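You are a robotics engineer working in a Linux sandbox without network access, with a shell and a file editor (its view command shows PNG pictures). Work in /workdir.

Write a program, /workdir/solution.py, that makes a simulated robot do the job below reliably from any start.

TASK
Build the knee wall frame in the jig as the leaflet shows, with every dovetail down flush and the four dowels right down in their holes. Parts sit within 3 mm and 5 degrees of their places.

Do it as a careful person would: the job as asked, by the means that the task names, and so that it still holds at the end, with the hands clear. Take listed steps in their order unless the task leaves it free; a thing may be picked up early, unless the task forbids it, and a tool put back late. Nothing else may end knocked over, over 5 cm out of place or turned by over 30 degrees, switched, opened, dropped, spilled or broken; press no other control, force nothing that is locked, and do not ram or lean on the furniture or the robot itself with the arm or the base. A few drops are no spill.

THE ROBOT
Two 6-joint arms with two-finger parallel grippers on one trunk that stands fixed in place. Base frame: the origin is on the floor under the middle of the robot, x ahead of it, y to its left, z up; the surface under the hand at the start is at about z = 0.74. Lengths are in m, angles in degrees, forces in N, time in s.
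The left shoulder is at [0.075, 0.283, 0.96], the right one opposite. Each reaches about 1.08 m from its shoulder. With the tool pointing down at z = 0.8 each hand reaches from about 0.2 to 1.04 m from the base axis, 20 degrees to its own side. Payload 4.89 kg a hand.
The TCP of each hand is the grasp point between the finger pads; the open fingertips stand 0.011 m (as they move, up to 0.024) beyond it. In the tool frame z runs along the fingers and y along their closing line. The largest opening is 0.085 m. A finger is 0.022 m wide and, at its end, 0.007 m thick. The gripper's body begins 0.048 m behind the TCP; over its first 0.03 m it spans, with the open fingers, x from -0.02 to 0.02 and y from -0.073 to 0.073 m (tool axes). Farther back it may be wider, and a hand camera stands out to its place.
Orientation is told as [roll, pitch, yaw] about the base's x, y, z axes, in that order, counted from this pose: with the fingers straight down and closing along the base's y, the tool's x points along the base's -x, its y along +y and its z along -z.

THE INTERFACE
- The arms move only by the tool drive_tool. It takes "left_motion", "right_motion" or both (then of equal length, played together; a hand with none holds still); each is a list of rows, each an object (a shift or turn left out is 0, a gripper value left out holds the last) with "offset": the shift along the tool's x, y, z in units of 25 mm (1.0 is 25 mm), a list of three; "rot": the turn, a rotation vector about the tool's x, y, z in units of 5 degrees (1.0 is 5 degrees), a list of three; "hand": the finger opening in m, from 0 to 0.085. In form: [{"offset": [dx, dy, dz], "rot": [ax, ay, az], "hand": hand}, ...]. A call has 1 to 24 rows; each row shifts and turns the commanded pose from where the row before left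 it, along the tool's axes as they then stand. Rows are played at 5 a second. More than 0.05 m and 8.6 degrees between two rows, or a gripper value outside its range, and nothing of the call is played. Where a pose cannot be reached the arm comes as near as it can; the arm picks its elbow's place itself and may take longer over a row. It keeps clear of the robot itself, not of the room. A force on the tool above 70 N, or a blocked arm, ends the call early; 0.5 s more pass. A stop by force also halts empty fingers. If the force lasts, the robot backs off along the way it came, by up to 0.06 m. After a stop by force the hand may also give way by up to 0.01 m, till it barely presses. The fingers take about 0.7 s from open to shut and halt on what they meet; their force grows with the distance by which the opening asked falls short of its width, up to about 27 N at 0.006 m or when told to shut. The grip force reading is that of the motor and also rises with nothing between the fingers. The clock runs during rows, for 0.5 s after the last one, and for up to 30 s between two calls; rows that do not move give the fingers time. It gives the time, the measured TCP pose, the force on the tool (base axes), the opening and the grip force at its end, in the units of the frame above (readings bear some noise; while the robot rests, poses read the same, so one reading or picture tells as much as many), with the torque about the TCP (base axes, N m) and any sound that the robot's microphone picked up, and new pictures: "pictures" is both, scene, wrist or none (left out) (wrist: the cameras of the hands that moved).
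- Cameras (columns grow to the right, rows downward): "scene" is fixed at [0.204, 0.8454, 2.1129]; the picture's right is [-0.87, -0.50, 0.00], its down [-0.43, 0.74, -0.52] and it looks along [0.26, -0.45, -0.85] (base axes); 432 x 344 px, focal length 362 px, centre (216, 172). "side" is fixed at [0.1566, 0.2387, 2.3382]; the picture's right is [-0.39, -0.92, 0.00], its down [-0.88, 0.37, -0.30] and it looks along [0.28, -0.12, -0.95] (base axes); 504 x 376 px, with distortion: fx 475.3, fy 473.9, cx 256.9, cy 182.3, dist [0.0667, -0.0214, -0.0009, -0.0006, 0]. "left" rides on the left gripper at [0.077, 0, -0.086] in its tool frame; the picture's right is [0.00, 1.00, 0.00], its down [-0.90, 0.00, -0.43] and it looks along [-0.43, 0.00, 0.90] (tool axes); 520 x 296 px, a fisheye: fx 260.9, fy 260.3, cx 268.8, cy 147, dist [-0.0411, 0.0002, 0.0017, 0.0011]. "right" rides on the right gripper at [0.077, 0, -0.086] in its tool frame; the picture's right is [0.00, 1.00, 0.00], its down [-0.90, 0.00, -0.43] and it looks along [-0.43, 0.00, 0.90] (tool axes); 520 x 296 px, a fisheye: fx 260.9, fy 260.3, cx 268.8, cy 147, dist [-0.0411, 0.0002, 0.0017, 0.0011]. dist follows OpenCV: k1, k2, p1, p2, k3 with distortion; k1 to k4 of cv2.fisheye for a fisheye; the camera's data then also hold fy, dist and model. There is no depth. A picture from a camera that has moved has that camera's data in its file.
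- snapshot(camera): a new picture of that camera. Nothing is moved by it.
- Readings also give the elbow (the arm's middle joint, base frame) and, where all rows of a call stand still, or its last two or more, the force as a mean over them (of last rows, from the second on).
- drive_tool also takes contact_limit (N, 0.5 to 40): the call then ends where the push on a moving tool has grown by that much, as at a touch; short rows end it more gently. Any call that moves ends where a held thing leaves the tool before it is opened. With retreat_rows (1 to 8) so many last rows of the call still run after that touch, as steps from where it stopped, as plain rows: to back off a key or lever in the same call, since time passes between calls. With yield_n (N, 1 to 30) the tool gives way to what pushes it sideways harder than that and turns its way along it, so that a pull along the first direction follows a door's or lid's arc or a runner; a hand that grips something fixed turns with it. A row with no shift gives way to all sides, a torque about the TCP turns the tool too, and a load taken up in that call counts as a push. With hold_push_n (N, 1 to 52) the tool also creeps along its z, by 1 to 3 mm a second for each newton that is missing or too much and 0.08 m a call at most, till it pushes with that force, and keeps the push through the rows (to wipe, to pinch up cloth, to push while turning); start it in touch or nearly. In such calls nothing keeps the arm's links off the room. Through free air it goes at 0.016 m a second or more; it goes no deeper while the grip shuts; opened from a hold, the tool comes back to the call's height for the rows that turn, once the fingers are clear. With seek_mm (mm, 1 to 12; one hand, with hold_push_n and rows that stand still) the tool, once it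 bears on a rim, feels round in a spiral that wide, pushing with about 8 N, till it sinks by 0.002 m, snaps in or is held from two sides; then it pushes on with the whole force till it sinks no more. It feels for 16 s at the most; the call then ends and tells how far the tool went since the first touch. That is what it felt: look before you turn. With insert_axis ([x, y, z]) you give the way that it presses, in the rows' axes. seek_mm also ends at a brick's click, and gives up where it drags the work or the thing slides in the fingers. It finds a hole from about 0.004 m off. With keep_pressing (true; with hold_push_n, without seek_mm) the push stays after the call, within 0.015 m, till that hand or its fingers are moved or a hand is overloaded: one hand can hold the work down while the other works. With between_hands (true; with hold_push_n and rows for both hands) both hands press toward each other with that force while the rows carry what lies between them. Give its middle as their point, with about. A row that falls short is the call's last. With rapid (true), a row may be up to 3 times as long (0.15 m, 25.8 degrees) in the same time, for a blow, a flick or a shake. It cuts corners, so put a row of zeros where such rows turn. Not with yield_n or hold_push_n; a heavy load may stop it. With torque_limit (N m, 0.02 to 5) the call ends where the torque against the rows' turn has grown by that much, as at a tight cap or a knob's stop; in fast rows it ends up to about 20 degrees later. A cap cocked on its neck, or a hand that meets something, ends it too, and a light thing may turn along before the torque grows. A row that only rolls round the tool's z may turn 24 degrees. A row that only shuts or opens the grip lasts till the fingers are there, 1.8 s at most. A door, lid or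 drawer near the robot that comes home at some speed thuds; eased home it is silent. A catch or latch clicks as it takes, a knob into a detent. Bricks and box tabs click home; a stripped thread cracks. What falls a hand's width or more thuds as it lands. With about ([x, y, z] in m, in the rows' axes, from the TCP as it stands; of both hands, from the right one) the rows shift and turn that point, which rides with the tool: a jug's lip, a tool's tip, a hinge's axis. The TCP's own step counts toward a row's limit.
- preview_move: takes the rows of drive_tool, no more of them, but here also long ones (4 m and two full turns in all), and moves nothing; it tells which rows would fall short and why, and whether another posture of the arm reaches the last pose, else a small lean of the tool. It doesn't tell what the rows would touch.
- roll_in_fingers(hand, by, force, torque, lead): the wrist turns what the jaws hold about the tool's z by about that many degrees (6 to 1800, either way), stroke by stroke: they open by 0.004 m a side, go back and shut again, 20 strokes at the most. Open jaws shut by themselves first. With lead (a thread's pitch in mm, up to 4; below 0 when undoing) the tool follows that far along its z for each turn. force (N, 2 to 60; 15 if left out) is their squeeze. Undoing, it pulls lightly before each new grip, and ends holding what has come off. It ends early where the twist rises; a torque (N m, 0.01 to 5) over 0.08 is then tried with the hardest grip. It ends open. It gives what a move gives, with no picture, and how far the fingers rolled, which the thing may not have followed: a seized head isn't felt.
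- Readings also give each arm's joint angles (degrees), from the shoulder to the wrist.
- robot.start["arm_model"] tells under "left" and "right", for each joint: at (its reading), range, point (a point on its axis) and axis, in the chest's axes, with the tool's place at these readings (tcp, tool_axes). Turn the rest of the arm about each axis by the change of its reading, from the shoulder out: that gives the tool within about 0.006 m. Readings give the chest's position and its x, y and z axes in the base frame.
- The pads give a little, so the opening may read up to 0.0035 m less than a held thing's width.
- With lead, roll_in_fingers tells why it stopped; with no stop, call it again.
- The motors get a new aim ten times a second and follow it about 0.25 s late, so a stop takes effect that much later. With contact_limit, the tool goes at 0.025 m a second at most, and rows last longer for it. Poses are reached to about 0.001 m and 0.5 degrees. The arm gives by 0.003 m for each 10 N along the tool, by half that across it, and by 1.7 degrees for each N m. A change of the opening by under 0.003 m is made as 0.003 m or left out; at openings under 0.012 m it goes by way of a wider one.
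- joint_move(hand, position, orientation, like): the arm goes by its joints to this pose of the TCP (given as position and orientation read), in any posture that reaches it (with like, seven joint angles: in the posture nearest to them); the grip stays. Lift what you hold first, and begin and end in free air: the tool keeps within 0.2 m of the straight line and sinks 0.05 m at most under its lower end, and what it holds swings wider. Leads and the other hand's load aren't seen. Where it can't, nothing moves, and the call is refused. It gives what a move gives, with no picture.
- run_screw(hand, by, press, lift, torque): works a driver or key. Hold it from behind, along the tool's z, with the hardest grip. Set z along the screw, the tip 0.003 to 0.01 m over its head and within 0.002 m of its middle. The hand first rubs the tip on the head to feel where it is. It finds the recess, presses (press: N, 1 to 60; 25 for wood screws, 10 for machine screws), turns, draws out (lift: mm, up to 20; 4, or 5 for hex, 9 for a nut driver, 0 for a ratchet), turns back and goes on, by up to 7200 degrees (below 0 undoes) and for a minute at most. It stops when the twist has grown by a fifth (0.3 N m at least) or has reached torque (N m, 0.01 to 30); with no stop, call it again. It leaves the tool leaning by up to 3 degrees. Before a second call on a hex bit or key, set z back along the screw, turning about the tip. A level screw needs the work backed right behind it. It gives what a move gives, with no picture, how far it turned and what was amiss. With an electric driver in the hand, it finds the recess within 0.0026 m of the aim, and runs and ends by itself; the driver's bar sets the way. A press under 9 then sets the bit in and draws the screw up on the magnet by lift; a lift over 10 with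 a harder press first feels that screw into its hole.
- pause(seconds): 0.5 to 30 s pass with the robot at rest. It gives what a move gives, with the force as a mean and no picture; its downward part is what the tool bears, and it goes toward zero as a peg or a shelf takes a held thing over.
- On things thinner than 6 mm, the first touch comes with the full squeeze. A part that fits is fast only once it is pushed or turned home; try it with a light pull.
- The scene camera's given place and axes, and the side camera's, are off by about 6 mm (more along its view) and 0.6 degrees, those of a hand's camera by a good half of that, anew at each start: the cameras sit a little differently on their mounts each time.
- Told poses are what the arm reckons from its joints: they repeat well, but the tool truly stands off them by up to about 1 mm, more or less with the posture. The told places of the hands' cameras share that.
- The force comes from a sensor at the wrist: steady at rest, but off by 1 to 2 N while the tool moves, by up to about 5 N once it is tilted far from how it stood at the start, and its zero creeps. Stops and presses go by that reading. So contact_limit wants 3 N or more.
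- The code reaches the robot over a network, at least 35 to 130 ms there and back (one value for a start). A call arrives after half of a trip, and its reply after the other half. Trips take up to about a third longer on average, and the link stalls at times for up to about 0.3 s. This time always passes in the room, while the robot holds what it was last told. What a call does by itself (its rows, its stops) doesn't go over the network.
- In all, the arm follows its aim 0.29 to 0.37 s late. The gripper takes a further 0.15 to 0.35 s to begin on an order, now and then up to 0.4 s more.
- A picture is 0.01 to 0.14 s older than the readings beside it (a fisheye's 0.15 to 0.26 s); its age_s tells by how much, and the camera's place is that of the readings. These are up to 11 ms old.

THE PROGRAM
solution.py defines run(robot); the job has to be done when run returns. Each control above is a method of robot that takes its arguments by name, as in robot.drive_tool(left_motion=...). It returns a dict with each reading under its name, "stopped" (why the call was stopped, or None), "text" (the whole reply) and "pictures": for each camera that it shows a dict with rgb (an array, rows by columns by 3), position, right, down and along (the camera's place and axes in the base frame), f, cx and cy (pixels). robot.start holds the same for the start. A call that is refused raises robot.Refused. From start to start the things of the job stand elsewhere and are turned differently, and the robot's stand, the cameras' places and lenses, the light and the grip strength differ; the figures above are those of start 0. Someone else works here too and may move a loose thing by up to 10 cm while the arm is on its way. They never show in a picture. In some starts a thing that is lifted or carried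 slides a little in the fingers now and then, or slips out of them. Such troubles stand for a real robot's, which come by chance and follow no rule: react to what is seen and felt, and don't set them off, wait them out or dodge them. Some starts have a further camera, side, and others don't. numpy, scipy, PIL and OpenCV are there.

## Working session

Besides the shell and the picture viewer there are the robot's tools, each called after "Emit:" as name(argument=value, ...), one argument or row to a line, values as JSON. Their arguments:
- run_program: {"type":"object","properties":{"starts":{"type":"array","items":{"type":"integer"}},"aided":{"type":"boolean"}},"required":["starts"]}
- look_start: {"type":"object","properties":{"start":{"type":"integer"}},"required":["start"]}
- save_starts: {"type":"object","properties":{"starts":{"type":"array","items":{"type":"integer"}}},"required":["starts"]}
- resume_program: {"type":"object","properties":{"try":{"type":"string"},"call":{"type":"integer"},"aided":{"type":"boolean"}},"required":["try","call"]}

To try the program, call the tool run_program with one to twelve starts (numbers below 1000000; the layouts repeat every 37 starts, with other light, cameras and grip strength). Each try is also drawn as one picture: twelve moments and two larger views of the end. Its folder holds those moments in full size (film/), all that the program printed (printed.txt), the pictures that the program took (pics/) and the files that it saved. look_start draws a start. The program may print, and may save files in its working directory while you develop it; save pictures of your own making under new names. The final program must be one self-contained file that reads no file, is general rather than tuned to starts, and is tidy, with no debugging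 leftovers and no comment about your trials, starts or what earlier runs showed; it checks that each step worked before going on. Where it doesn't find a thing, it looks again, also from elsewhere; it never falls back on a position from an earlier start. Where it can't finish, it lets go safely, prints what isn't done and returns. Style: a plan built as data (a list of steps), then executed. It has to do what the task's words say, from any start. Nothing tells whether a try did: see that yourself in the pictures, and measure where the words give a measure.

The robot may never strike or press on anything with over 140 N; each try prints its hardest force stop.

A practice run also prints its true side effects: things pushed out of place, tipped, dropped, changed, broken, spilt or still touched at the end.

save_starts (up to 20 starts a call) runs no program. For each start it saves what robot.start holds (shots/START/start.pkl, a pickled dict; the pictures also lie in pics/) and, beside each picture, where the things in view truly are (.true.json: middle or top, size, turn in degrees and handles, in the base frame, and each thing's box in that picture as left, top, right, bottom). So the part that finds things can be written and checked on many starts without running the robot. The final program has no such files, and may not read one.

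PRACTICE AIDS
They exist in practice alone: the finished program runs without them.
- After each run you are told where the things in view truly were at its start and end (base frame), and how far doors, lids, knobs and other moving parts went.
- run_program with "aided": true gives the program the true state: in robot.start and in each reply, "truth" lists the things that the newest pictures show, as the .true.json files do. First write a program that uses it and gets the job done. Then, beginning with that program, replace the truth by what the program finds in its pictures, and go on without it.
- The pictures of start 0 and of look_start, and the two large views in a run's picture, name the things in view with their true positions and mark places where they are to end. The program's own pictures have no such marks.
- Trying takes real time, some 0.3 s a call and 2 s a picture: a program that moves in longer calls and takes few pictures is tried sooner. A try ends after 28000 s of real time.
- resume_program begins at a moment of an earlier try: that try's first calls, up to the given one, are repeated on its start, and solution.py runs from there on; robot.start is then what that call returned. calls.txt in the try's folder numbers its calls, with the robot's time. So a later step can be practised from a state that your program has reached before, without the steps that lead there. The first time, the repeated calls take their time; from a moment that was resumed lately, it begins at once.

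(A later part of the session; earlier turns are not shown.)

View /workdir/tmp/a.png

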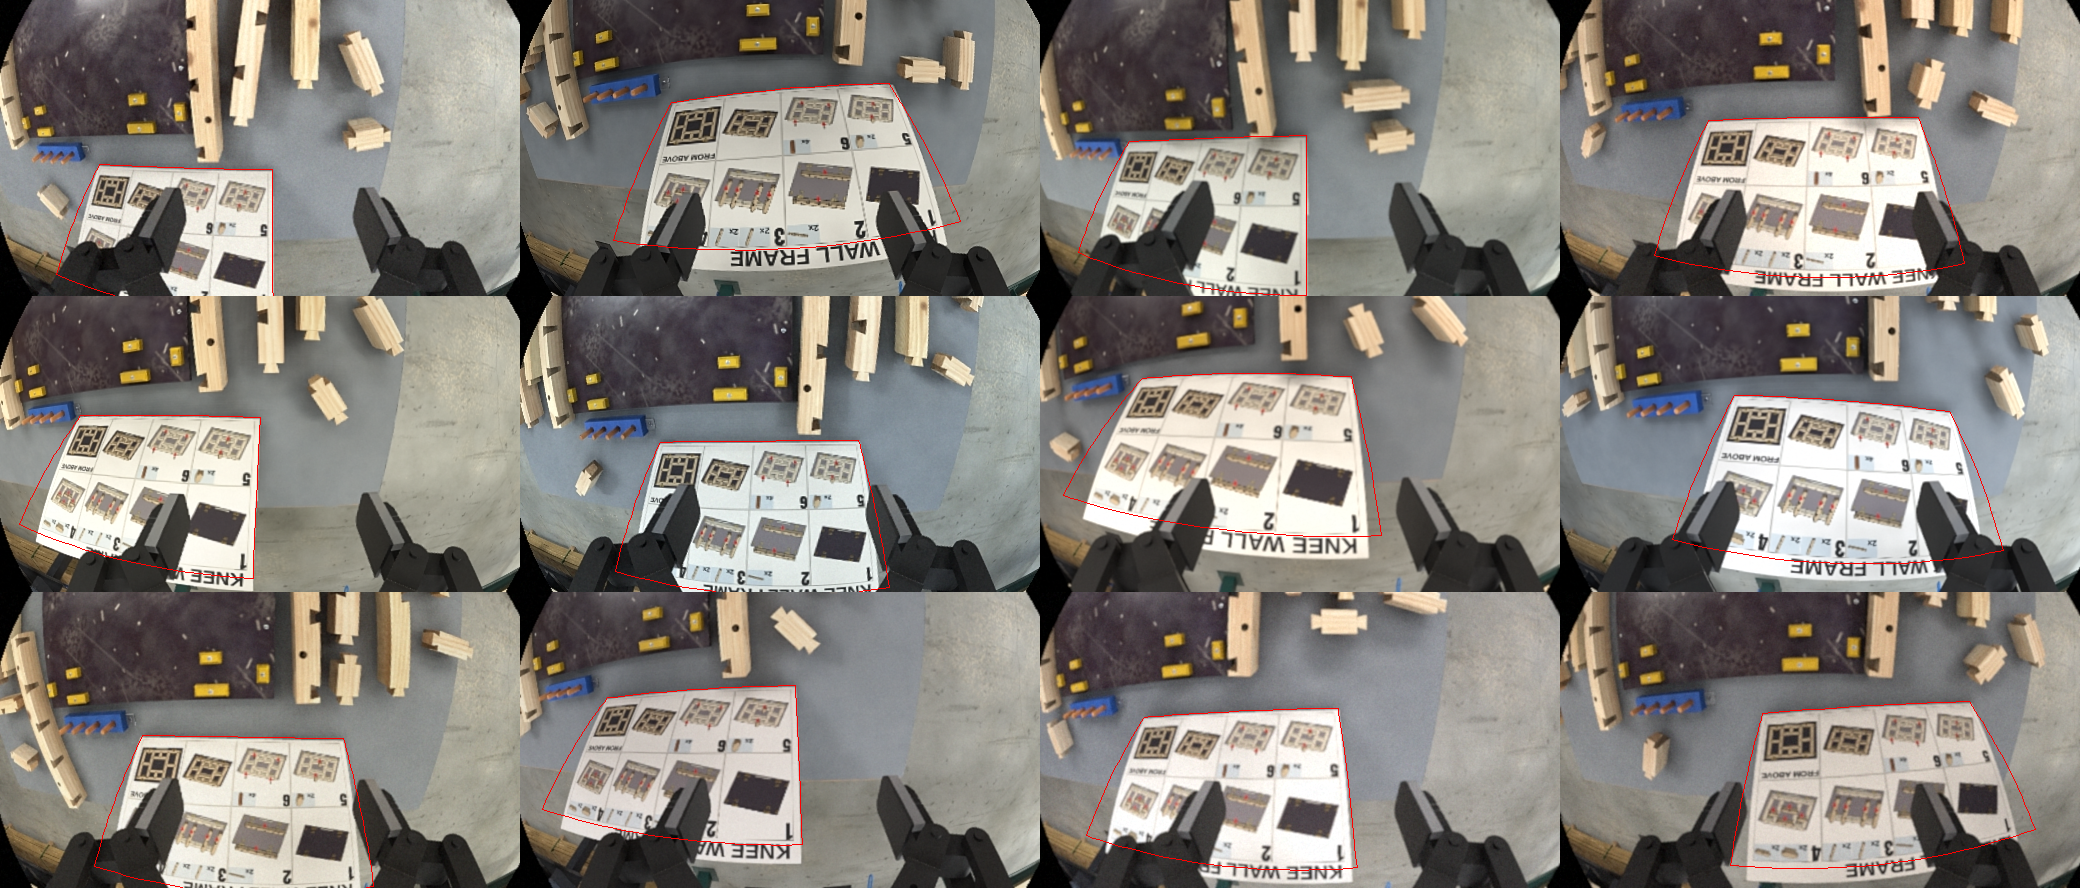

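```bash
cd /workdir && cat mk.sh && wc -l src/* && cat src/a_geo.py
```

```text
#!/bin/bash
cd /workdir; cat src/a_geo.py src/b_vis.py src/c_arm.py src/d_job.py > main.py
if [ "$1" = final ]; then cp main.py solution.py; else cat main.py src/devtail.py > solution.py; fi
python3 -m py_compile solution.py && wc -l main.py
  270 src/a_geo.py
  342 src/b_vis.py
  140 src/c_arm.py
  295 src/d_job.py
   54 src/devtail.py
 1101 total
"""Builds the dovetailed knee wall frame in its jig and sets its four dowels.

Everything is found and measured with the two hand cameras, by fitting the known shapes of the
things to the edges in the pictures. Poses are 4 x 4 matrices, lengths are in m and angles in
degrees. A thing's origin is the middle of its top, with x along it and z up.
"""
from dataclasses import dataclass
from itertools import product

import cv2
import numpy as np
from scipy.spatial.transform import Rotation

TABLE = 0.74
WIDTH, HEIGHT, TAIL = 0.038, 0.063, 0.0145
BOARD = TABLE + 0.012
FRAME_TOP = BOARD + HEIGHT
DOWEL_RADIUS, DOWEL_LENGTH, DOWEL_CHAMFER = 0.006, 0.065, 0.002
HOLE_RADIUS, HOLE_DEPTH = 0.0064, 0.040
RACKED_DOWEL_TOP = TABLE + 0.070
WIDE_OPEN = 0.085
TRAVEL_HEIGHT = TABLE + 0.19
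LOOK_BACK = 0.14
ATTEMPTS = 6
HAND_BOXES = [((-0.012, -0.035, -0.04), (0.012, 0.035, 0.024)), ((-0.02, -0.07, -0.08), (0.02, 0.07, -0.04)),
              ((-0.045, -0.045, -0.25), (0.045, 0.045, -0.08)), ((0.045, -0.03, -0.12), (0.1, 0.03, -0.07))]
HAND_POINTS = np.array([point for low, high in HAND_BOXES for point in product(*np.linspace(low, high, 5).T)])


# ---------------------------------------------------------------- poses

def pose(x=0.0, y=0.0, z=0.0, roll=0.0, pitch=0.0, yaw=0.0):
    return compose(Rotation.from_euler("xyz", [roll, pitch, yaw], degrees=True).as_matrix(), (x, y, z))


def compose(rotation, position):
    matrix = np.eye(4)
    matrix[:3, :3], matrix[:3, 3] = rotation, position
    return matrix


def twisted(twist):
    """The pose for a shift (three values) and a rotation vector in degrees (three more)."""
    return compose(cv2.Rodrigues(np.radians(twist[3:]))[0], twist[:3])


def twist_between(start, end):
    step = inverse(start) @ end
    return np.r_[step[:3, 3], Rotation.from_matrix(step[:3, :3]).as_rotvec(degrees=True)]


def inverse(matrix):
    return compose(matrix[:3, :3].T, -matrix[:3, :3].T @ matrix[:3, 3])


def apply(matrix, points):
    return np.asarray(points) @ matrix[:3, :3].T + matrix[:3, 3]


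def raised(matrix, rise):
    return pose(z=rise) @ matrix


def unit(vectors):
    return vectors / (np.linalg.norm(vectors, axis=-1, keepdims=True) + 1e-12)


def ramp(values, low, high):
    return np.clip((values - low) / (high - low), 0, 1)


def wrap(angle):
    return (angle + 180) % 360 - 180


def heading(matrix):
    return np.degrees(np.arctan2(matrix[1, 0], matrix[0, 0]))


FINGERS_DOWN = pose(pitch=180)


# ---------------------------------------------------------------- shapes

@dataclass
class Edges:
    """Points on a thing's edges as one camera sees them, in the thing's own frame."""
    points: np.ndarray
    along: np.ndarray
    outward: np.ndarray
    weight: np.ndarray
    crosswise: np.ndarray


def trace(corners, spacing=0.003):
    """Points and directions along a closed outline that runs anticlockwise round the material."""
    points, along = [], []
    for start, end in zip(corners, np.roll(corners, -1, axis=0)):
        length = np.linalg.norm(end - start)
        count = max(1, int((length - 0.003) / spacing))
        margin = min(0.0015 / length, 0.4)
        share = margin + (np.arange(count) + 0.5) / count * (1 - 2 * margin)
        points.append(start + share[:, None] * (end - start))
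        along.append(np.tile((end - start) / length, (count, 1)))
    points, along = (np.pad(np.vstack(rows), ((0, 0), (0, 1))) for rows in (points, along))
    return points, along, np.cross(along, [0, 0, 1])


class Timber:
    """A member of the frame; sockets are given as (place along it, side)."""
    colour, contrast = (1, 0, 0), 0.10
    width, height, opening, push = WIDTH, HEIGHT, 0.049, 11

    def __init__(self, name, body, sockets=(), tails=True):
        self.name, self.body, self.sockets, self.tails = name, body, sockets, tails
        self.symmetries = (0,) if sockets else (0, 180)
        self.length = body + 2 * TAIL * tails
        self.points, self.along, self.outward = trace(np.vstack([self._half(1), -self._half(-1)]))
        self.crosswise = np.abs(self.points[:, 1]) < WIDTH / 2 - 1e-4

    def _half(self, side):
        end, face, floor = self.body / 2, WIDTH / 2, WIDTH / 2 - 0.0153
        corners = [(end, face)]
        for x in sorted((x * side for x, s in self.sockets if s == side), reverse=True):
            corners += [(x + 0.0087, face), (x + 0.0127, floor), (x - 0.0127, floor), (x - 0.0087, face)]
        corners.append((-end, face))
        if self.tails:
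            corners += [(-end, 0.008), (-end - TAIL, 0.012), (-end - TAIL, -0.012), (-end, -0.008)]
        return np.array(corners)

    def edges(self, eye):
        """The top's outline. Where a side shows beyond it the edge is weaker and counts less."""
        sight = eye - self.points
        side_angle = HEIGHT * np.sum(sight * self.outward, axis=1) / np.sum(sight ** 2, axis=1)
        weight = np.select([side_angle < 0.003, side_angle < 0.014], [1.0, 0.05], 0.4)
        return Edges(self.points, self.along, self.outward, weight, self.crosswise)

    @staticmethod
    def grasp(tilt):
        return pose(z=-0.012 * np.cos(np.radians(tilt)) ** 2, pitch=tilt) @ FINGERS_DOWN


class Jig:
    """The twelve chamfered stops; the origin is the middle of the finished frame's top."""
    colour, contrast = (1, 0, -1), 0.15
    stops = [(a * x, b * y, wide, long) for a in (1, -1) for b in (1, -1) for x, y, wide, long in
             [(0.2106, 0.160, 0.02, 0.06), (0.1514, 0.161, 0.02, 0.036), (0.181, 0.2507, 0.032, 0.02)]]
    profile = np.array([(0.0, -0.063), (0.0, -0.049), (0.0035, -0.041)])

    def __init__(self):
        square = np.array([(1, 1), (-1, 1), (-1, -1), (1, -1)]) / 2
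        self.outlines = [square * (wide, long) + (x, y) for x, y, wide, long in self.stops]
        self.points, self.along, self.outward = map(np.vstack, zip(*map(trace, self.outlines)))

    def edges(self, eye):
        rings = np.array([self.points - inset * self.outward + (0, 0, z) for inset, z in self.profile])
        sight = rings - eye
        outermost = np.argmax(np.sum(sight * self.outward, axis=2) / -sight[..., 2], axis=0)
        points = rings[outermost, np.arange(len(outermost))]
        return Edges(points, self.along, self.outward, np.where(outermost, 1.0, 0.1), self.along[:, 0] != 0)


class Dowel:
    """The silhouette of a dowel, as far down as it is exposed."""
    name, colour, contrast = "dowel", None, 0.08
    length = width = 2 * DOWEL_RADIUS
    height, opening, push = DOWEL_LENGTH, 0.028, 7
    symmetries = (0, 25, -25, 50, -50)

    def __init__(self, exposed):
        self.exposed = exposed

    def edges(self, eye):
        toward = np.arctan2(eye[1], eye[0])
        depth = np.arange(0.004, self.exposed - 0.003, 0.002)
        graze = np.arccos(DOWEL_RADIUS / max(np.hypot(eye[0], eye[1]), DOWEL_RADIUS))
        arc = np.linspace(-1, 1, 9)
        runs = [(toward + graze + 0 * depth, depth, False), (toward - graze + 0 * depth, depth, False),
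                (toward + np.pi + arc, 0 * arc + DOWEL_CHAMFER, True)]
        if self.exposed >= DOWEL_LENGTH:
            runs.append((toward + arc, 0 * arc + DOWEL_LENGTH - DOWEL_CHAMFER, True))
        angle, depth = (np.concatenate([run[k] for run in runs]) for k in (0, 1))
        end = np.concatenate([np.full(len(run[0]), run[2]) for run in runs])
        radial = np.c_[np.cos(angle), np.sin(angle), 0 * angle]
        along = np.where(end[:, None], np.cross([0, 0, 1], radial), [0, 0, 1])
        return Edges(radial * DOWEL_RADIUS - np.outer(depth, [0, 0, 1]), along, radial, np.ones(len(end)), end)

    @staticmethod
    def grasp(tilt):
        """So shallow that the fingertips clear the frame when the dowel is right down."""
        depth = 0.0225 - 0.010 * np.cos(np.radians(tilt)) - 0.011 * abs(np.sin(np.radians(tilt)))
        return pose(z=-depth, pitch=tilt) @ FINGERS_DOWN @ pose(z=-0.014)


class Hole:
    """The mouth of a dowel hole."""
    colour, contrast = (-1, 0, 0), 0.15

    def edges(self, eye):
        angle = np.linspace(0, 2 * np.pi, 24, endpoint=False)
        radial = np.c_[np.cos(angle), np.sin(angle), 0 * angle]
        return Edges(radial * HOLE_RADIUS, np.cross([0, 0, 1], radial), radial, np.ones(24), np.arange(24) % 2 > 0)


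class Leaflet:
    """The front of the leaflet, an A3 tent card; the origin is the middle of its lower edge."""
    colour, contrast = (0, 0, 1), 0.08
    half_width, half_depth, height = 0.21, 0.097, 0.28

    def edges(self, eye):
        slope = np.array([self.half_depth, 0, self.height])
        runs = [((0, -self.half_width, 0.005), (0, 2 * self.half_width, 0), (-1, 0, 0)),
                ((0, self.half_width, 0), 0.7 * slope, (0, 1, 0)), ((0, -self.half_width, 0), 0.7 * slope, (0, -1, 0))]
        share = np.linspace(0.05, 0.95, 20)
        points = np.vstack([start + np.outer(share, run) for start, run, _ in runs])
        along, outward = (np.repeat([run[k] for run in runs], len(share), axis=0) for k in (1, 2))
        return Edges(points, unit(along), outward, np.ones(len(points)), outward[:, 1] != 0)

    def contains(self, points, margin):
        x, y, z = points.T
        within_slopes = np.abs(x - self.half_depth) < self.half_depth * (1 - z / self.height) + margin
        return np.any(within_slopes & (np.abs(y) < self.half_width + margin))


PLATE = Timber("wall plate", 0.480, [(x, 1) for x in (-0.221, -0.101, 0, 0.101, 0.221)], tails=False)
END_STUD = Timber("end stud", 0.323, [(0, 1)])
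JAMB_STUD = Timber("jamb stud", 0.323, [(0, 1), (-0.088, -1), (0.088, -1)])
HATCH_RAIL = Timber("hatch rail", 0.163, [(0, 1)])
NOGGING = Timber("nogging", 0.081)
JACK_STUD = Timber("jack stud", 0.054)
TIMBERS = (PLATE, END_STUD, JAMB_STUD, HATCH_RAIL, NOGGING, JACK_STUD)
DOWEL, RACKED_DOWEL, SET_DOWEL = Dowel(DOWEL_LENGTH), Dowel(0.038), Dowel(DOWEL_LENGTH - HOLE_DEPTH)
JIG, HOLE, LEAFLET = Jig(), Hole(), Leaflet()


@dataclass(eq=False)
class Thing:
    """A shape at a pose. Slack is how far a fit may move it, as a twist in its own frame."""
    shape: object
    pose: np.ndarray
    slack: tuple = (0.02, 0.02, 1e-5, 0.01, 0.01, 10)
    support: tuple = (0.0, 0.0)


# ---------------------------------------------------------------- the plan

@dataclass(eq=False)
class Step:
    """One part to set, with its place relative to the middle of the frame's top."""
    shape: object
    x: float
    y: float
    yaw: float = 0.0

    def __str__(self):
        return f"{self.shape.name} at ({self.x:+.3f}, {self.y:+.3f}) in the jig"


def build_plan():
    """The leaflet's order. A timber's sockets (the jamb's single one) face its own +y."""
    return [
        Step(PLATE, 0.181, 0, 90), Step(PLATE, -0.181, 0, -90),
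        Step(END_STUD, 0, -0.221, 0), Step(END_STUD, 0, 0.221, 180),
        Step(JAMB_STUD, 0, -0.101, 180), Step(JAMB_STUD, 0, 0.101, 0),
        Step(NOGGING, 0, -0.161, 90), Step(NOGGING, 0, 0.161, 90),
        Step(HATCH_RAIL, 0.088, 0, -90), Step(HATCH_RAIL, -0.088, 0, 90),
        Step(JACK_STUD, 0.1345, 0, 0), Step(JACK_STUD, -0.1345, 0, 0),
        Step(DOWEL, -0.1882, -0.161), Step(DOWEL, 0.1882, -0.161),
        Step(DOWEL, 0.1882, 0.161), Step(DOWEL, -0.1882, 0.161),
    ]
```

```bash
cd /workdir && cat src/b_vis.py
```

```text
# ---------------------------------------------------------------- pictures

def fingertip_reach(opening):
    """How far the fingertips stand beyond the TCP."""
    return 0.024 - 0.0572 * (0.995 - np.sqrt(1 - (opening / 0.1144 - 0.1) ** 2))


@dataclass(eq=False)
class Camera:
    """What is learnt about a hand camera: the error of its mount and the colour it gives the table."""
    mount: np.ndarray
    grey: np.ndarray


class View:
    """One picture of a hand camera, with the tool's pose at that moment."""

    def __init__(self, camera, picture, tool, opening):
        self.camera, self.lens, self.tool, self.rgb = camera, picture, tool, picture["rgb"]
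        axes = np.array([picture["right"], picture["down"], picture["along"]]).T
        self.told = compose(Rotation.from_matrix(axes).as_matrix(), picture["position"])
        self.field = np.zeros(self.rgb.shape[:2], np.uint8)
        cv2.circle(self.field, (round(picture["cx"]), round(picture["cy"])), round(1.04 * picture["f"]), 1, -1)
        self.field[[0, 1, -2, -1]] = self.field[:, [0, 1, -2, -1]] = 0
        self.clear = self.field & ~self._fingers(opening)

    def _fingers(self, opening):
        tip, pad = fingertip_reach(opening), opening / 2
        finger = [(0.013, pad - 0.003, tip + 0.002), (0.013, pad + 0.010, tip + 0.002),
                  (0.016, pad + 0.015, tip - 0.035), (0.016, pad - 0.003, tip - 0.045)]
        links = [(0.02, pad - 0.001, tip - 0.04), (0.02, pad + 0.034, tip - 0.039),
                 (0.02, 0.075, -0.08), (0.02, 0.006, -0.07)]
        mask = np.zeros_like(self.field)
        for hull, side in product((finger, links), (1, -1)):
            corners = [(k * x, side * y, z) for x, y, z in hull for k in (1, -1)]
            pixels = self.project(apply(inverse(self.pose) @ self.tool, corners))
            cv2.fillConvexPoly(mask, cv2.convexHull(pixels.astype(np.int32)), 1)
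        return mask

    @property
    def pose(self):
        return self.told @ self.camera.mount

    @property
    def image(self):
        """The picture in units of the table's grey."""
        return self.rgb / self.camera.grey.astype(np.float32)

    def project(self, points):
        """Pixel indices (column, row) of points in the camera's frame."""
        lens = self.lens
        radius = np.hypot(points[..., 0], points[..., 1]) + 1e-12
        angle = np.minimum(np.arctan2(radius, points[..., 2]), 1.4)
        scale = angle * np.polyval([*lens["dist"][::-1], 1], angle ** 2) / radius
        return np.stack([lens["cx"] - 0.5 + lens["f"] * scale * points[..., 0],
                         lens["cy"] - 0.5 + lens["fy"] * scale * points[..., 1]], axis=-1).astype(np.float32)

    def look_at(self, points):
        """The colour at a grid of points in the base frame, and which of them are in clear view."""
        pixels = self.project(apply(inverse(self.pose), points))
        return (cv2.remap(self.image, pixels, None, cv2.INTER_LINEAR),
                cv2.remap(self.clear, pixels, None, cv2.INTER_NEAREST) > 0)


def table_grey(views):
    grid = Grid((0.7, 0), (0.4, 0.65), 0.01)
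    colours = np.vstack([colour[seen] for colour, seen in (view.look_at(grid.at(TABLE)) for view in views)])
    warmth = colours[:, 0] / (colours[:, 2] + 1e-3)
    cool = colours[warmth < np.median(warmth)]
    low, high = np.percentile(cool[:, 1], (60, 85))
    return np.median(cool[(cool[:, 1] >= low) & (cool[:, 1] <= high)], axis=0) * views[0].camera.grey


# ---------------------------------------------------------------- fitting shapes to edges

@dataclass
class Match:
    """How far (in pixels) the edges in a picture lie from those of a thing, and what moves them."""
    offset: np.ndarray
    weight: np.ndarray
    found: np.ndarray
    crosswise: np.ndarray
    by_thing: np.ndarray
    by_camera: np.ndarray


def step_height(drop, shape, held):
    """How strong an edge is. A held thing lies in the hand's shade, so any change of colour counts."""
    return np.linalg.norm(drop, axis=-1) * 0.7 if held or shape.colour is None else drop @ shape.colour


def match_edges(view, image, camera, thing, reach, held):
    """Looks across each of the thing's edges for the strongest step within reach pixels."""
    shape, relative = thing.shape, inverse(camera) @ thing.pose
    edges = shape.edges(inverse(relative)[:3, 3])
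    rotation, focal = relative[:3, :3], view.lens["f"]
    points = apply(relative, edges.points)
    pixels = view.project(points)
    seen = cv2.remap(view.field if held else view.clear, pixels[None], None, cv2.INTER_NEAREST)[0] > 0
    if seen.sum() < 4:
        return None
    points, pixels, rays = points[seen], pixels[seen], unit(points[seen])
    normal = unit(np.cross(rays, edges.along[seen] @ rotation.T))
    normal *= np.sign(np.sum(normal * (edges.outward[seen] @ rotation.T), axis=1))[:, None]
    across = view.project(rays + normal / focal) - pixels
    along = view.project(rays + np.cross(normal, rays) / focal) - pixels
    steps = np.arange(-reach - 1, reach + 1.01, 0.25, dtype=np.float32)
    lines = pixels[:, None] + steps[:, None] * across[:, None]
    profile = sum(cv2.remap(image, lines + k * along[:, None], None, cv2.INTER_CUBIC) for k in (-1, 0, 1)) / 3
    drop = step_height(profile[:, :-6] - profile[:, 6:], shape, held)
    peak = np.clip(drop.argmax(axis=1), 1, drop.shape[1] - 2)
    before, top, after = (drop[np.arange(len(peak)), peak + k] for k in (-1, 0, 1))
    found = (top > shape.contrast) & (top >= before) & (top >= after)
    offset = steps[3:-3][peak] + 0.125 * np.clip((before - after) / (before - 2 * top + after - 1e-9), -1, 1)
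    gain = normal * focal / np.linalg.norm(points, axis=1)[:, None]
    own = gain @ rotation
    return Match(offset, edges.weight[seen], found, edges.crosswise[seen],
                 np.c_[own, np.radians(np.cross(edges.points[seen], own))],
                 -np.c_[gain, np.radians(np.cross(points, gain))])


def fit(views, things, reaches=(6, 4, 3, 2, 2), calibrate=False, held=False):
    """Moves the things, and with calibrate the camera mounts, until their edges lie on those seen.

    Each thing's support is then the share of its edges that the pictures bear out.
    """
    cameras = list(dict.fromkeys(view.camera for view in views))
    wobble = (3e-4,) * 3 + (0.04,) * 3 if len(views) > 1 else (1e-6,) * 6
    mount = (0.004, 0.004, 0.007) + (0.5,) * 3 if calibrate else (1e-6,) * 6
    slack = np.array([thing.slack for thing in things] + [wobble] * len(views) + [mount] * len(cameras))
    twists = np.zeros(slack.shape)
    poses, mounts = [thing.pose for thing in things], [camera.mount for camera in cameras]
    images = [view.image for view in views]
    for reach in reaches:
        normal, gradient = np.diag(slack.ravel() ** -2.0), -(twists / slack ** 2).ravel()
        tally = np.zeros((len(things), 2, 2))
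        for (v, view), (t, thing) in product(enumerate(views, len(things)), enumerate(things)):
            match = match_edges(view, images[v - len(things)], view.pose @ twisted(twists[v]), thing, reach, held)
            if match is None:
                continue
            blocks = (t, v, len(things) + len(views) + cameras.index(view.camera))
            columns = np.concatenate([6 * block + np.arange(6) for block in blocks])
            jacobian = np.hstack([match.by_thing, match.by_camera, match.by_camera])
            scale = reach / 4
            weight = match.weight * match.found / (scale ** 2 + match.offset ** 2)
            normal[np.ix_(columns, columns)] += jacobian.T @ (jacobian * weight[:, None])
            gradient[columns] += jacobian.T @ (weight * match.offset)
            near = match.found & (np.abs(match.offset) < 0.6 * reach)
            np.add.at(tally[t], match.crosswise.astype(int), np.c_[match.weight * near, match.weight])
        twists += np.linalg.solve(normal, gradient).reshape(-1, 6)
        for thing, start, twist, counts in zip(things, poses, twists, tally):
            thing.pose = start @ twisted(twist)
            thing.support = counts[:, 0] / (counts[:, 1] + 1)
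        for camera, start, twist in zip(cameras, mounts, twists[-len(cameras):]):
            camera.mount = start @ twisted(twist)


def scan(views, thing, poses, straddle, held=False):
    """Puts the thing at the one of many poses at which its edges show best."""
    poses, scores = np.array(poses), np.zeros((len(poses), 2, 2))
    for view in views:
        image = cv2.GaussianBlur(view.image, (0, 0), 1.5)
        edges = thing.shape.edges(apply(inverse(thing.pose), view.pose[:3, 3]))
        groups = np.c_[edges.crosswise, ~edges.crosswise] * edges.weight[:, None]
        for first in range(0, len(poses), 1000):
            relative = inverse(view.pose) @ poses[first:first + 1000]
            inner, outer = (view.project((edges.points + k * straddle * edges.outward) @ relative[:, :3, :3].mT
                                         + relative[:, None, :3, 3]) for k in (-1, 1))
            seen = cv2.remap(view.field if held else view.clear, outer, None, cv2.INTER_NEAREST)
            drop = cv2.remap(image, inner, None, cv2.INTER_LINEAR) - cv2.remap(image, outer, None, cv2.INTER_LINEAR)
            strength = np.tanh(step_height(drop, thing.shape, held) / 0.3) * seen
            scores[first:first + 1000] += np.dstack([strength @ groups, seen @ groups])
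    thing.pose = poses[np.sum(scores[..., 0] / (scores[..., 1] + 3), axis=1).argmax()]


def slipped_poses(tool, grip):
    """The ways in which a held thing can have slid and tipped between the pads."""
    shifts = np.zeros((41, 19, 4, 4))
    shifts[..., 0, 3], shifts[..., 2, 3] = np.mgrid[-0.03:0.03:41j, -0.012:0.024:19j]
    return tool @ np.vstack([shifts.reshape(-1, 4, 4) + pose(pitch=pitch) for pitch in range(-30, 31, 2)]) @ grip


# ---------------------------------------------------------------- searching the table

class Grid:
    """A level raster over the table: rows run along y, columns along x."""

    def __init__(self, middle, half_size, cell=0.002):
        self.cell, self.corner = cell, np.subtract(middle, half_size)
        self.xy = np.dstack(np.meshgrid(*(np.arange(0, 2 * half, cell) for half in half_size))) + self.corner

    def at(self, z):
        return np.dstack([self.xy, np.full(self.xy.shape[:2], z)]).astype(np.float32)

    def fill(self, layer, corners, value):
        cv2.fillPoly(layer, [np.round((corners[:, :2] - self.corner) / self.cell).astype(np.int32)], value)

    def mean(self, layer, corners):
        mask = np.zeros(layer.shape, np.uint8)
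        self.fill(mask, corners, 1)
        return cv2.mean(layer, mask)[0]


def woodiness(colour):
    return ramp(colour[..., 0] - 0.4 * colour[..., 2], 0.7, 1.05)


def yellowness(colour):
    return ramp((colour[..., 1] - colour[..., 2]) / (colour[..., 1] + 0.2), 0.3, 0.45)


def orangeness(colour):
    return ramp((colour[..., 0] - colour[..., 1]) / (colour[..., 0] + 0.1), 0.17, 0.26)


def evidence(views, points, quality):
    """A colour quality at a grid of points, one layer for each view; not a number where unseen."""
    return np.array([np.where(seen, quality(colour), np.nan) for colour, seen in
                     (view.look_at(points) for view in views)], np.float32)


def agreed(layers):
    """What all views that see a point agree on: only a surface at that very point passes."""
    return np.nan_to_num(np.fmin.reduce(layers, axis=0))


def averaged(layers):
    return np.nansum(layers, axis=0) / (np.isfinite(layers).sum(axis=0) + 0.3)


def footprint(thing, margin=0.0):
    square = np.array([(1, 1, 0), (-1, 1, 0), (-1, -1, 0), (1, -1, 0)])
    return apply(thing.pose, square * (thing.shape.length / 2 + margin, thing.shape.width / 2 + margin, 0))


def find_jig(views):
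    grid = Grid((0.65, 0), (0.5, 0.7), 0.004)
    yellow = averaged(evidence(views, grid.at(BOARD + 0.018), yellowness)).astype(np.float32)
    stencil, best = Grid((0, 0), (0.362, 0.362), grid.cell), (0.4, None)
    for yaw in range(-44, 45, 2):
        kernel = np.zeros(stencil.xy.shape[:2], np.float32)
        for outline in JIG.outlines:
            stencil.fill(kernel, apply(pose(yaw=yaw), np.pad(outline, ((0, 0), (0, 1)))), 1)
        _, score, _, (column, row) = cv2.minMaxLoc(cv2.filter2D(yellow, -1, kernel / kernel.sum()))
        if score > best[0]:
            best = score, Thing(JIG, pose(*grid.xy[row, column], FRAME_TOP, yaw=yaw))
    return best[1]


def find_leaflet(views, jig):
    """Looks for the leaflet in the strip of table behind the jig."""
    places = product(np.arange(0.24, 0.44, 0.008), np.arange(-0.1, 0.45, 0.008), range(-12, 13, 3))
    poses = [jig.pose @ pose(x, y, TABLE - FRAME_TOP, yaw=yaw) for x, y, yaw in places]
    leaflet = Thing(LEAFLET, poses[0])
    scan(views, leaflet, poses, 0.006)
    fit(views, [leaflet])
    return leaflet


def bar_scores(layer, cell, length, width):
    """For each cell, how well a bar along x with its middle there explains the layer."""
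    def band(long, wide, dx=0.0, dy=0.0):
        size = tuple(2 * round(side / cell / 2 - 0.5) + 1 for side in (long, wide))
        return np.roll(cv2.blur(layer, size), (round(dy / cell), round(dx / cell)), axis=(0, 1))

    inside = np.minimum(*(band(length / 2 - 0.015, width - 0.01, k * (length / 4 - 0.008)) for k in (1, -1)))
    tips = sum(band(0.01, 0.014, k * (length / 2 - 0.008)) - band(0.01, 0.014, k * (length / 2 + 0.007))
               for k in (1, -1))
    sides = sum(band(length - 0.03, 0.006, 0, k * (width / 2 + 0.005)) for k in (1, -1))
    return 0.6 * inside + 0.2 * tips - 0.35 * sides


def find_bars(grid, layer, length, width=WIDTH):
    """Yields (score, x, y, yaw) of the best places for a bar of this size, the best first."""
    rows, columns = np.nonzero(cv2.erode(layer, np.ones((7, 7))) > 0.5)
    if not len(rows):
        return []
    found = []
    for yaw in np.arange(0, 180, np.clip(0.8 / length, 1.5, 6)):
        turn = cv2.getRotationMatrix2D((0, 0), yaw, 1)
        cells = np.c_[columns, rows] @ turn[:, :2].T
        turn[:, 2] = 40 - cells.min(axis=0)
        size = np.ptp(cells, axis=0).astype(int) + 80
        scores = bar_scores(cv2.warpAffine(layer, turn, tuple(size)), grid.cell, length, width)
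        peaks = np.argwhere((scores > 0.5) & (scores == cv2.dilate(scores, np.ones((15, 15)))))
        places = (peaks[:, ::-1] - turn[:, 2]) @ turn[:, :2] * grid.cell + grid.corner
        found += [(scores[tuple(peak)], *place, yaw) for peak, place in zip(peaks, places)]
    return sorted(found, reverse=True)


def socket_pattern(views, thing):
    """How much darker the places of the thing's sockets are than those where it should have none."""
    places = list(product({x for x, _ in thing.shape.sockets} | {0}, (1, -1)))
    if thing.shape is END_STUD:
        places += product((-0.088, 0.088), (1, -1))
    patch = np.array(list(product((-0.004, 0, 0.004), (0.009, 0.012), (0,))))
    points = np.array([apply(thing.pose, patch * (1, side, 1) + (x, 0, 0)) for x, side in places], np.float32)
    light = averaged(evidence(views, points, lambda colour: colour[..., 0]))
    light, cut = light.mean(axis=1), np.array([place in thing.shape.sockets for place in places])
    if not cut.any():
        return 1.0
    return float(np.mean(light[~cut]) + np.min(light[~cut])) / 2 - np.mean(light[cut])


def find_timbers(views, grid, top, wanted, known=()):
    """Upright timbers of the wanted shapes with their tops at this height, other than known ones."""
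    layer = agreed(evidence(views, grid.at(top), woodiness))
    for thing in known:
        grid.fill(layer, footprint(thing, 0.002), 0)
    timbers = []
    for length in sorted({shape.length for shape in wanted}, reverse=True):
        shapes = [shape for shape in dict.fromkeys(wanted) if shape.length == length]
        missing = sum(shape.length == length for shape in wanted)
        for _, x, y, yaw in find_bars(grid, layer, length):
            options = [Thing(shape, pose(x, y, top, yaw=yaw + turn)) for shape in shapes for turn in (0, 180)]
            if not missing or grid.mean(layer, footprint(options[0], -0.012)) < 0.6:
                continue
            timber = max(options, key=lambda option: socket_pattern(views, option))
            fit(views, [timber])
            if min(timber.support) > 0.7:
                grid.fill(layer, footprint(timber, 0.004), 0)
                timbers.append(timber)
                missing -= 1
    return timbers


def find_racked_dowels(views, grid, known=()):
    """Dowels that stand in the rack: thin orange things that all views see at one spot."""
    layer = np.mean([averaged(evidence(views, grid.at(RACKED_DOWEL_TOP - depth), orangeness))
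                     for depth in (0.008, 0.018, 0.028)], axis=0).astype(np.float32)
    for thing in known:
        grid.fill(layer, footprint(thing, 0.008), 0)
    spots = cv2.blur(layer, (3, 3)) - cv2.blur(layer, (17, 17))
    dowels = []
    for row, column in np.argwhere((spots > 0.45) & (spots == cv2.dilate(spots, np.ones((13, 13))))):
        dowel = Thing(RACKED_DOWEL, pose(*grid.xy[row, column], RACKED_DOWEL_TOP), (0.005, 0.005) + (1e-5,) * 4)
        fit(views, [dowel], (3, 2, 2))
        if dowel.support[0] > 0.65:
            dowels.append(dowel)
    return dowels
```

```bash
cd /workdir && cat src/c_arm.py src/devtail.py
```

```text
# ---------------------------------------------------------------- arms

class Setback(Exception):
    """A step did not go as it should."""


def yaw_and_lean(tool):
    """Splits the tool's orientation into a turn about the vertical and a lean (a rotation vector)."""
    x, y, z, w = Rotation.from_matrix((tool @ FINGERS_DOWN)[:3, :3]).as_quat()
    yaw = np.degrees(2 * np.arctan2(z, w))
    return yaw, twist_between(pose(yaw=yaw), tool @ FINGERS_DOWN)[3:]


class Arm:
    """One arm with its gripper and camera. Both arms share the robot's latest reply."""

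    def __init__(self, robot, name, reply):
        self.robot, self.name, self.reply = robot, name, reply
        self.side = 1 if name == "left" else -1
        self.camera = Camera(np.eye(4), np.ones(3))
        model = robot.start["arm_model"][name]
        self.real_joints = np.any(model["axis"], axis=1)
        self.axes = unit(np.array(model["axis"])[self.real_joints])
        self.pivots = np.array(model["point"])[self.real_joints] + reply["chest position"]
        self.rest = np.array(model["at"])[self.real_joints]
        self.limits = np.array(model["range"])[self.real_joints] + (4, -4)
        self.limits[2, 0] = 18
        self.rest_tool = compose(np.array(model["tool_axes"]).T, np.add(model["tcp"], reply["chest position"]))

    def reading(self, name):
        return self.reply[f"{self.name}_{name}"]

    @property
    def tool(self):
        return pose(*self.reading("position"), *self.reading("orientation")) @ FINGERS_DOWN

    def joints_for(self, tool):
        """Joint angles for a tool pose, and whether they reach it within their limits."""
        joints, weight = self.rest.copy(), np.array([1, 1, 1, 0.005, 0.005, 0.005])
        for _ in range(30):
            chain, axes, pivots = np.eye(4), [], []
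            for axis, pivot, angle in zip(self.axes, self.pivots, joints - self.rest):
                axes.append(chain[:3, :3] @ axis)
                pivots.append(apply(chain, pivot))
                turn = cv2.Rodrigues(axis * np.radians(angle))[0]
                chain = chain @ compose(turn, pivot - turn @ pivot)
            now = chain @ self.rest_tool
            error = (twist_between(now, tool).reshape(2, 3) @ now[:3, :3].T).ravel() * weight
            if np.abs(error).max() < 2e-4:
                break
            jacobian = np.c_[np.radians(np.cross(axes, now[:3, 3] - pivots)), axes].T * weight[:, None]
            change = np.linalg.solve(jacobian.T @ jacobian + 3e-8 * np.eye(6), jacobian.T @ error)
            joints += change * min(1, 30 / np.abs(change).max())
            joints[2] = max(joints[2], 3)
        joints[5] = wrap(joints[5])
        within = np.all((joints > self.limits[:, 0]) & (joints < self.limits[:, 1]))
        return joints, bool(within and np.abs(error).max() < 2e-4)

    def reaches(self, *tools):
        return all(self.joints_for(tool)[1] for tool in tools)

    def _path(self, start, goal, stride):
        """Poses on a straight line, turning the way round that the last joint allows."""
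        (yaw, lean), (goal_yaw, goal_lean) = yaw_and_lean(start), yaw_and_lean(goal)
        sense = -np.sign(self.axes[5] @ self.rest_tool[:3, 2])
        wrist_turn = sense * (self.joints_for(goal)[0][5] - self.joints_for(start)[0][5])
        turn, shift = wrist_turn + wrap(goal_yaw - yaw - wrist_turn), goal[:3, 3] - start[:3, 3]
        count = max(np.linalg.norm(shift) / stride, np.hypot(turn, np.linalg.norm(goal_lean - lean)) / 7.5, 1)
        return [pose(*start[:3, 3] + k * shift, yaw=yaw + k * turn)
                @ twisted(np.r_[0, 0, 0, lean + k * (goal_lean - lean)]) @ FINGERS_DOWN
                for k in np.linspace(0, 1, int(np.ceil(count)) + 1)[1:]]

    def _drive(self, rows, **options):
        try:
            self.reply.update(self.robot.drive_tool(**{f"{self.name}_motion": rows}, **options))
        except self.robot.Refused as refusal:
            raise Setback(f"the {self.name} arm refused a move: {refusal}") from refusal
        return self.reply["stopped"]

    def _follow(self, goals, stride, opening=None, **options):
        """Goes through the goals and tells why it stopped early, if it did."""
        path = [self.tool]
        for goal in goals:
            path += self._path(path[-1], goal, stride)
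        twists = [twist_between(*pair) for pair in zip(path, path[1:] + path[-1:])]
        rows = [{"offset": (twist[:3] / 0.025).tolist(), "rot": (twist[3:] / 5).tolist()} for twist in twists]
        if opening is not None:
            rows[0]["hand"] = opening
        for first in range(0, len(rows), 24):
            stopped = self._drive(rows[first:first + 24], **options)
            if stopped:
                return stopped
        return None

    def move(self, *goals, stride=0.04, opening=None):
        stopped = self._follow(goals, stride, opening)
        if stopped:
            raise Setback(f"the {self.name} arm was stopped: {stopped}")

    def settle(self, goal):
        """Moves to the goal and takes up what error is left."""
        for _ in range(3):
            self.move(goal, stride=0.02)
            error = np.abs(twist_between(self.tool, goal))
            if error[:3].max() < 0.0007 and error[3:].max() < 0.4:
                return
        if error[:3].max() > 0.003 or error[3:].max() > 1.5:
            raise Setback(f"the {self.name} arm does not get to its goal")

    def feel(self, goal, force, stride=0.003):
        """Moves gently toward the goal and tells whether something stopped it."""
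        return bool(self._follow([goal], stride, contact_limit=force))

    def set_fingers(self, opening):
        self._drive([{"hand": opening}, {}])

    def look(self):
        self._drive([{}], pictures="wrist")
        return View(self.camera, self.reply["pictures"][self.name], self.tool, self.reading("finger_gap"))

    def rise(self):
        if self.tool[2, 3] < TRAVEL_HEIGHT - 0.01:
            goal = raised(self.tool, TRAVEL_HEIGHT - self.tool[2, 3])
            while not self.reaches(goal) and goal[0, 3] > 0.6:
                goal = pose(x=-0.02) @ goal
            self.move(raised(self.tool, min(0.04, goal[2, 3] - self.tool[2, 3])), goal)

    def look_from(self, x, y, z, yaw, tilt):
        """Takes a picture with the camera at this place."""
        self.rise()
        self.move(pose(x, y, z, pitch=tilt, yaw=yaw) @ FINGERS_DOWN @ pose(-0.077, 0, 0.086), opening=WIDE_OPEN)
        return self.look()

    def park(self):
        goal = pose(0.35, 0.62 * self.side, 1.1) @ FINGERS_DOWN
        if np.linalg.norm(self.tool[:3, 3] - goal[:3, 3]) > 0.03:
            self.rise()
            self.move(goal)


# ======== development logging
import pickle as _pk, time as _tm, traceback as _tb, builtins as _bi
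_LOG, _REC = [], []
def _log(*a): _LOG.append(' '.join(str(x) for x in a))
def _f(v, k=1000, n=1): return '[' + ' '.join(f'{x*k:.{n}f}' for x in np.ravel(v)) + ']'
def _p(m): return _f(m[:3, 3]) + _f(Rotation.from_matrix(m[:3, :3]).as_euler('xyz', degrees=True), 1)
class _Proxy:
    def __init__(s, r): s.r, s.start, s.Refused, s.n = r, r.start, r.Refused, 0
    def __getattr__(s, name):
        def call(**kw):
            s.n += 1
            try: R = getattr(s.r, name)(**kw)
            except s.Refused as e:
                _REC.append(str(e)); _log(f'#{s.n} REFUSED', e); raise
            c = dict(R); c['pictures'] = {k: {a: b for a, b in v.items() if a != 'rgb'} for k, v in (R.get('pictures') or {}).items()}; _REC.append(c)
            h = 'left' if 'left_motion' in kw else 'right'
            o = {k: v for k, v in kw.items() if 'motion' not in k}
            if 'pictures' in o: _log(f'#{s.n} pic {h}', [(t['name'][:5], t['centre'], t['yaw'], t['tilt']) for t in R.get('truth', []) if np.linalg.norm(np.subtract(t['centre'], R[h + '_position'])[:2]) < 0.06] or '')
            else: _log(f'#{s.n} {h[0]} t{R["t"]:.0f} n{len(kw.get(h + "_motion", []))}', _f(R[h + '_position']), _f(R[h + '_orientation'], 1), 'F' + _f(R[h + '_contact_force'], 1), 'T' + _f(R[h + '_wrist_torque'], 1, 2), f'g{R[h + "_finger_gap"]*1000:.1f}', o or '', R['stopped'] or '')
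            return R
        return call
_fit = fit
_quiet = [0]
def fit(views, things, *a, **k):
    P = [t.pose for t in things]; _fit(views, things, *a, **k)
    if k.get('calibrate'): _log('   calib', _p(things[0].pose), _f(things[0].support, 1, 2), [_f(twist_between(np.eye(4), c.mount) * [1e3, 1e3, 1e3, 1, 1, 1], 1, 2) for c in dict.fromkeys(v.camera for v in views)])
    elif not _quiet[0]:
        for t, p in zip(things, P):
            _log('   fit', 'held' if k.get('held') else '', getattr(t.shape, 'name', type(t.shape).__name__), 'moved', _f(twist_between(p, t.pose) * [1e3, 1e3, 1e3, 1, 1, 1], 1, 2), 'sup', _f(t.support, 1, 2), _p(t.pose), ('tool ' + _p(inverse(views[0].tool) @ t.pose)) if k.get('held') else '')
def _wrap(cls, name, before=None, after=None):
    old = getattr(cls, name)
    def new(s, *a, **k):
        if before: before(s, *a)
        r = old(s, *a, **k)
        if after: after(s, r, *a)
        return r
    setattr(cls, name, new)
def _q(n): _quiet[0] += n
_wrap(Builder, 'take_stock', lambda s, *a: _q(1), lambda s, r, *a: (_q(-1), _log('   stock', '; '.join(t.shape.name[:5] + _p(t.pose) for t in s.loose))))
_wrap(Builder, 'set_part', lambda s, st: _log('==', st))
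_wrap(Builder, 'choose', None, lambda s, r, st: _log('   route', r.arm.name, 'cost', round(r.cost), 'grip', _p(r.grip), 'grasp', _p(r.grasp @ FINGERS_DOWN), 'seat', _p(r.seat)))
def print(*a): _log('!!', *a); _bi.print(*[str(x)[:150] for x in a])
_run = run
def run(robot):
    t0 = _tm.process_time()
    try: _run(_Proxy(robot))
    except BaseException: _log(_tb.format_exc()); _bi.print(_tb.format_exc()[-600:])
    finally:
        _log('cpu', round(_tm.process_time() - t0))
        open('log.txt', 'w').write('\n'.join(_LOG) + '\n')
        st = dict(robot.start); st['pictures'] = {}
        _pk.dump((st, _REC), open('rec.pkl', 'wb'))
```

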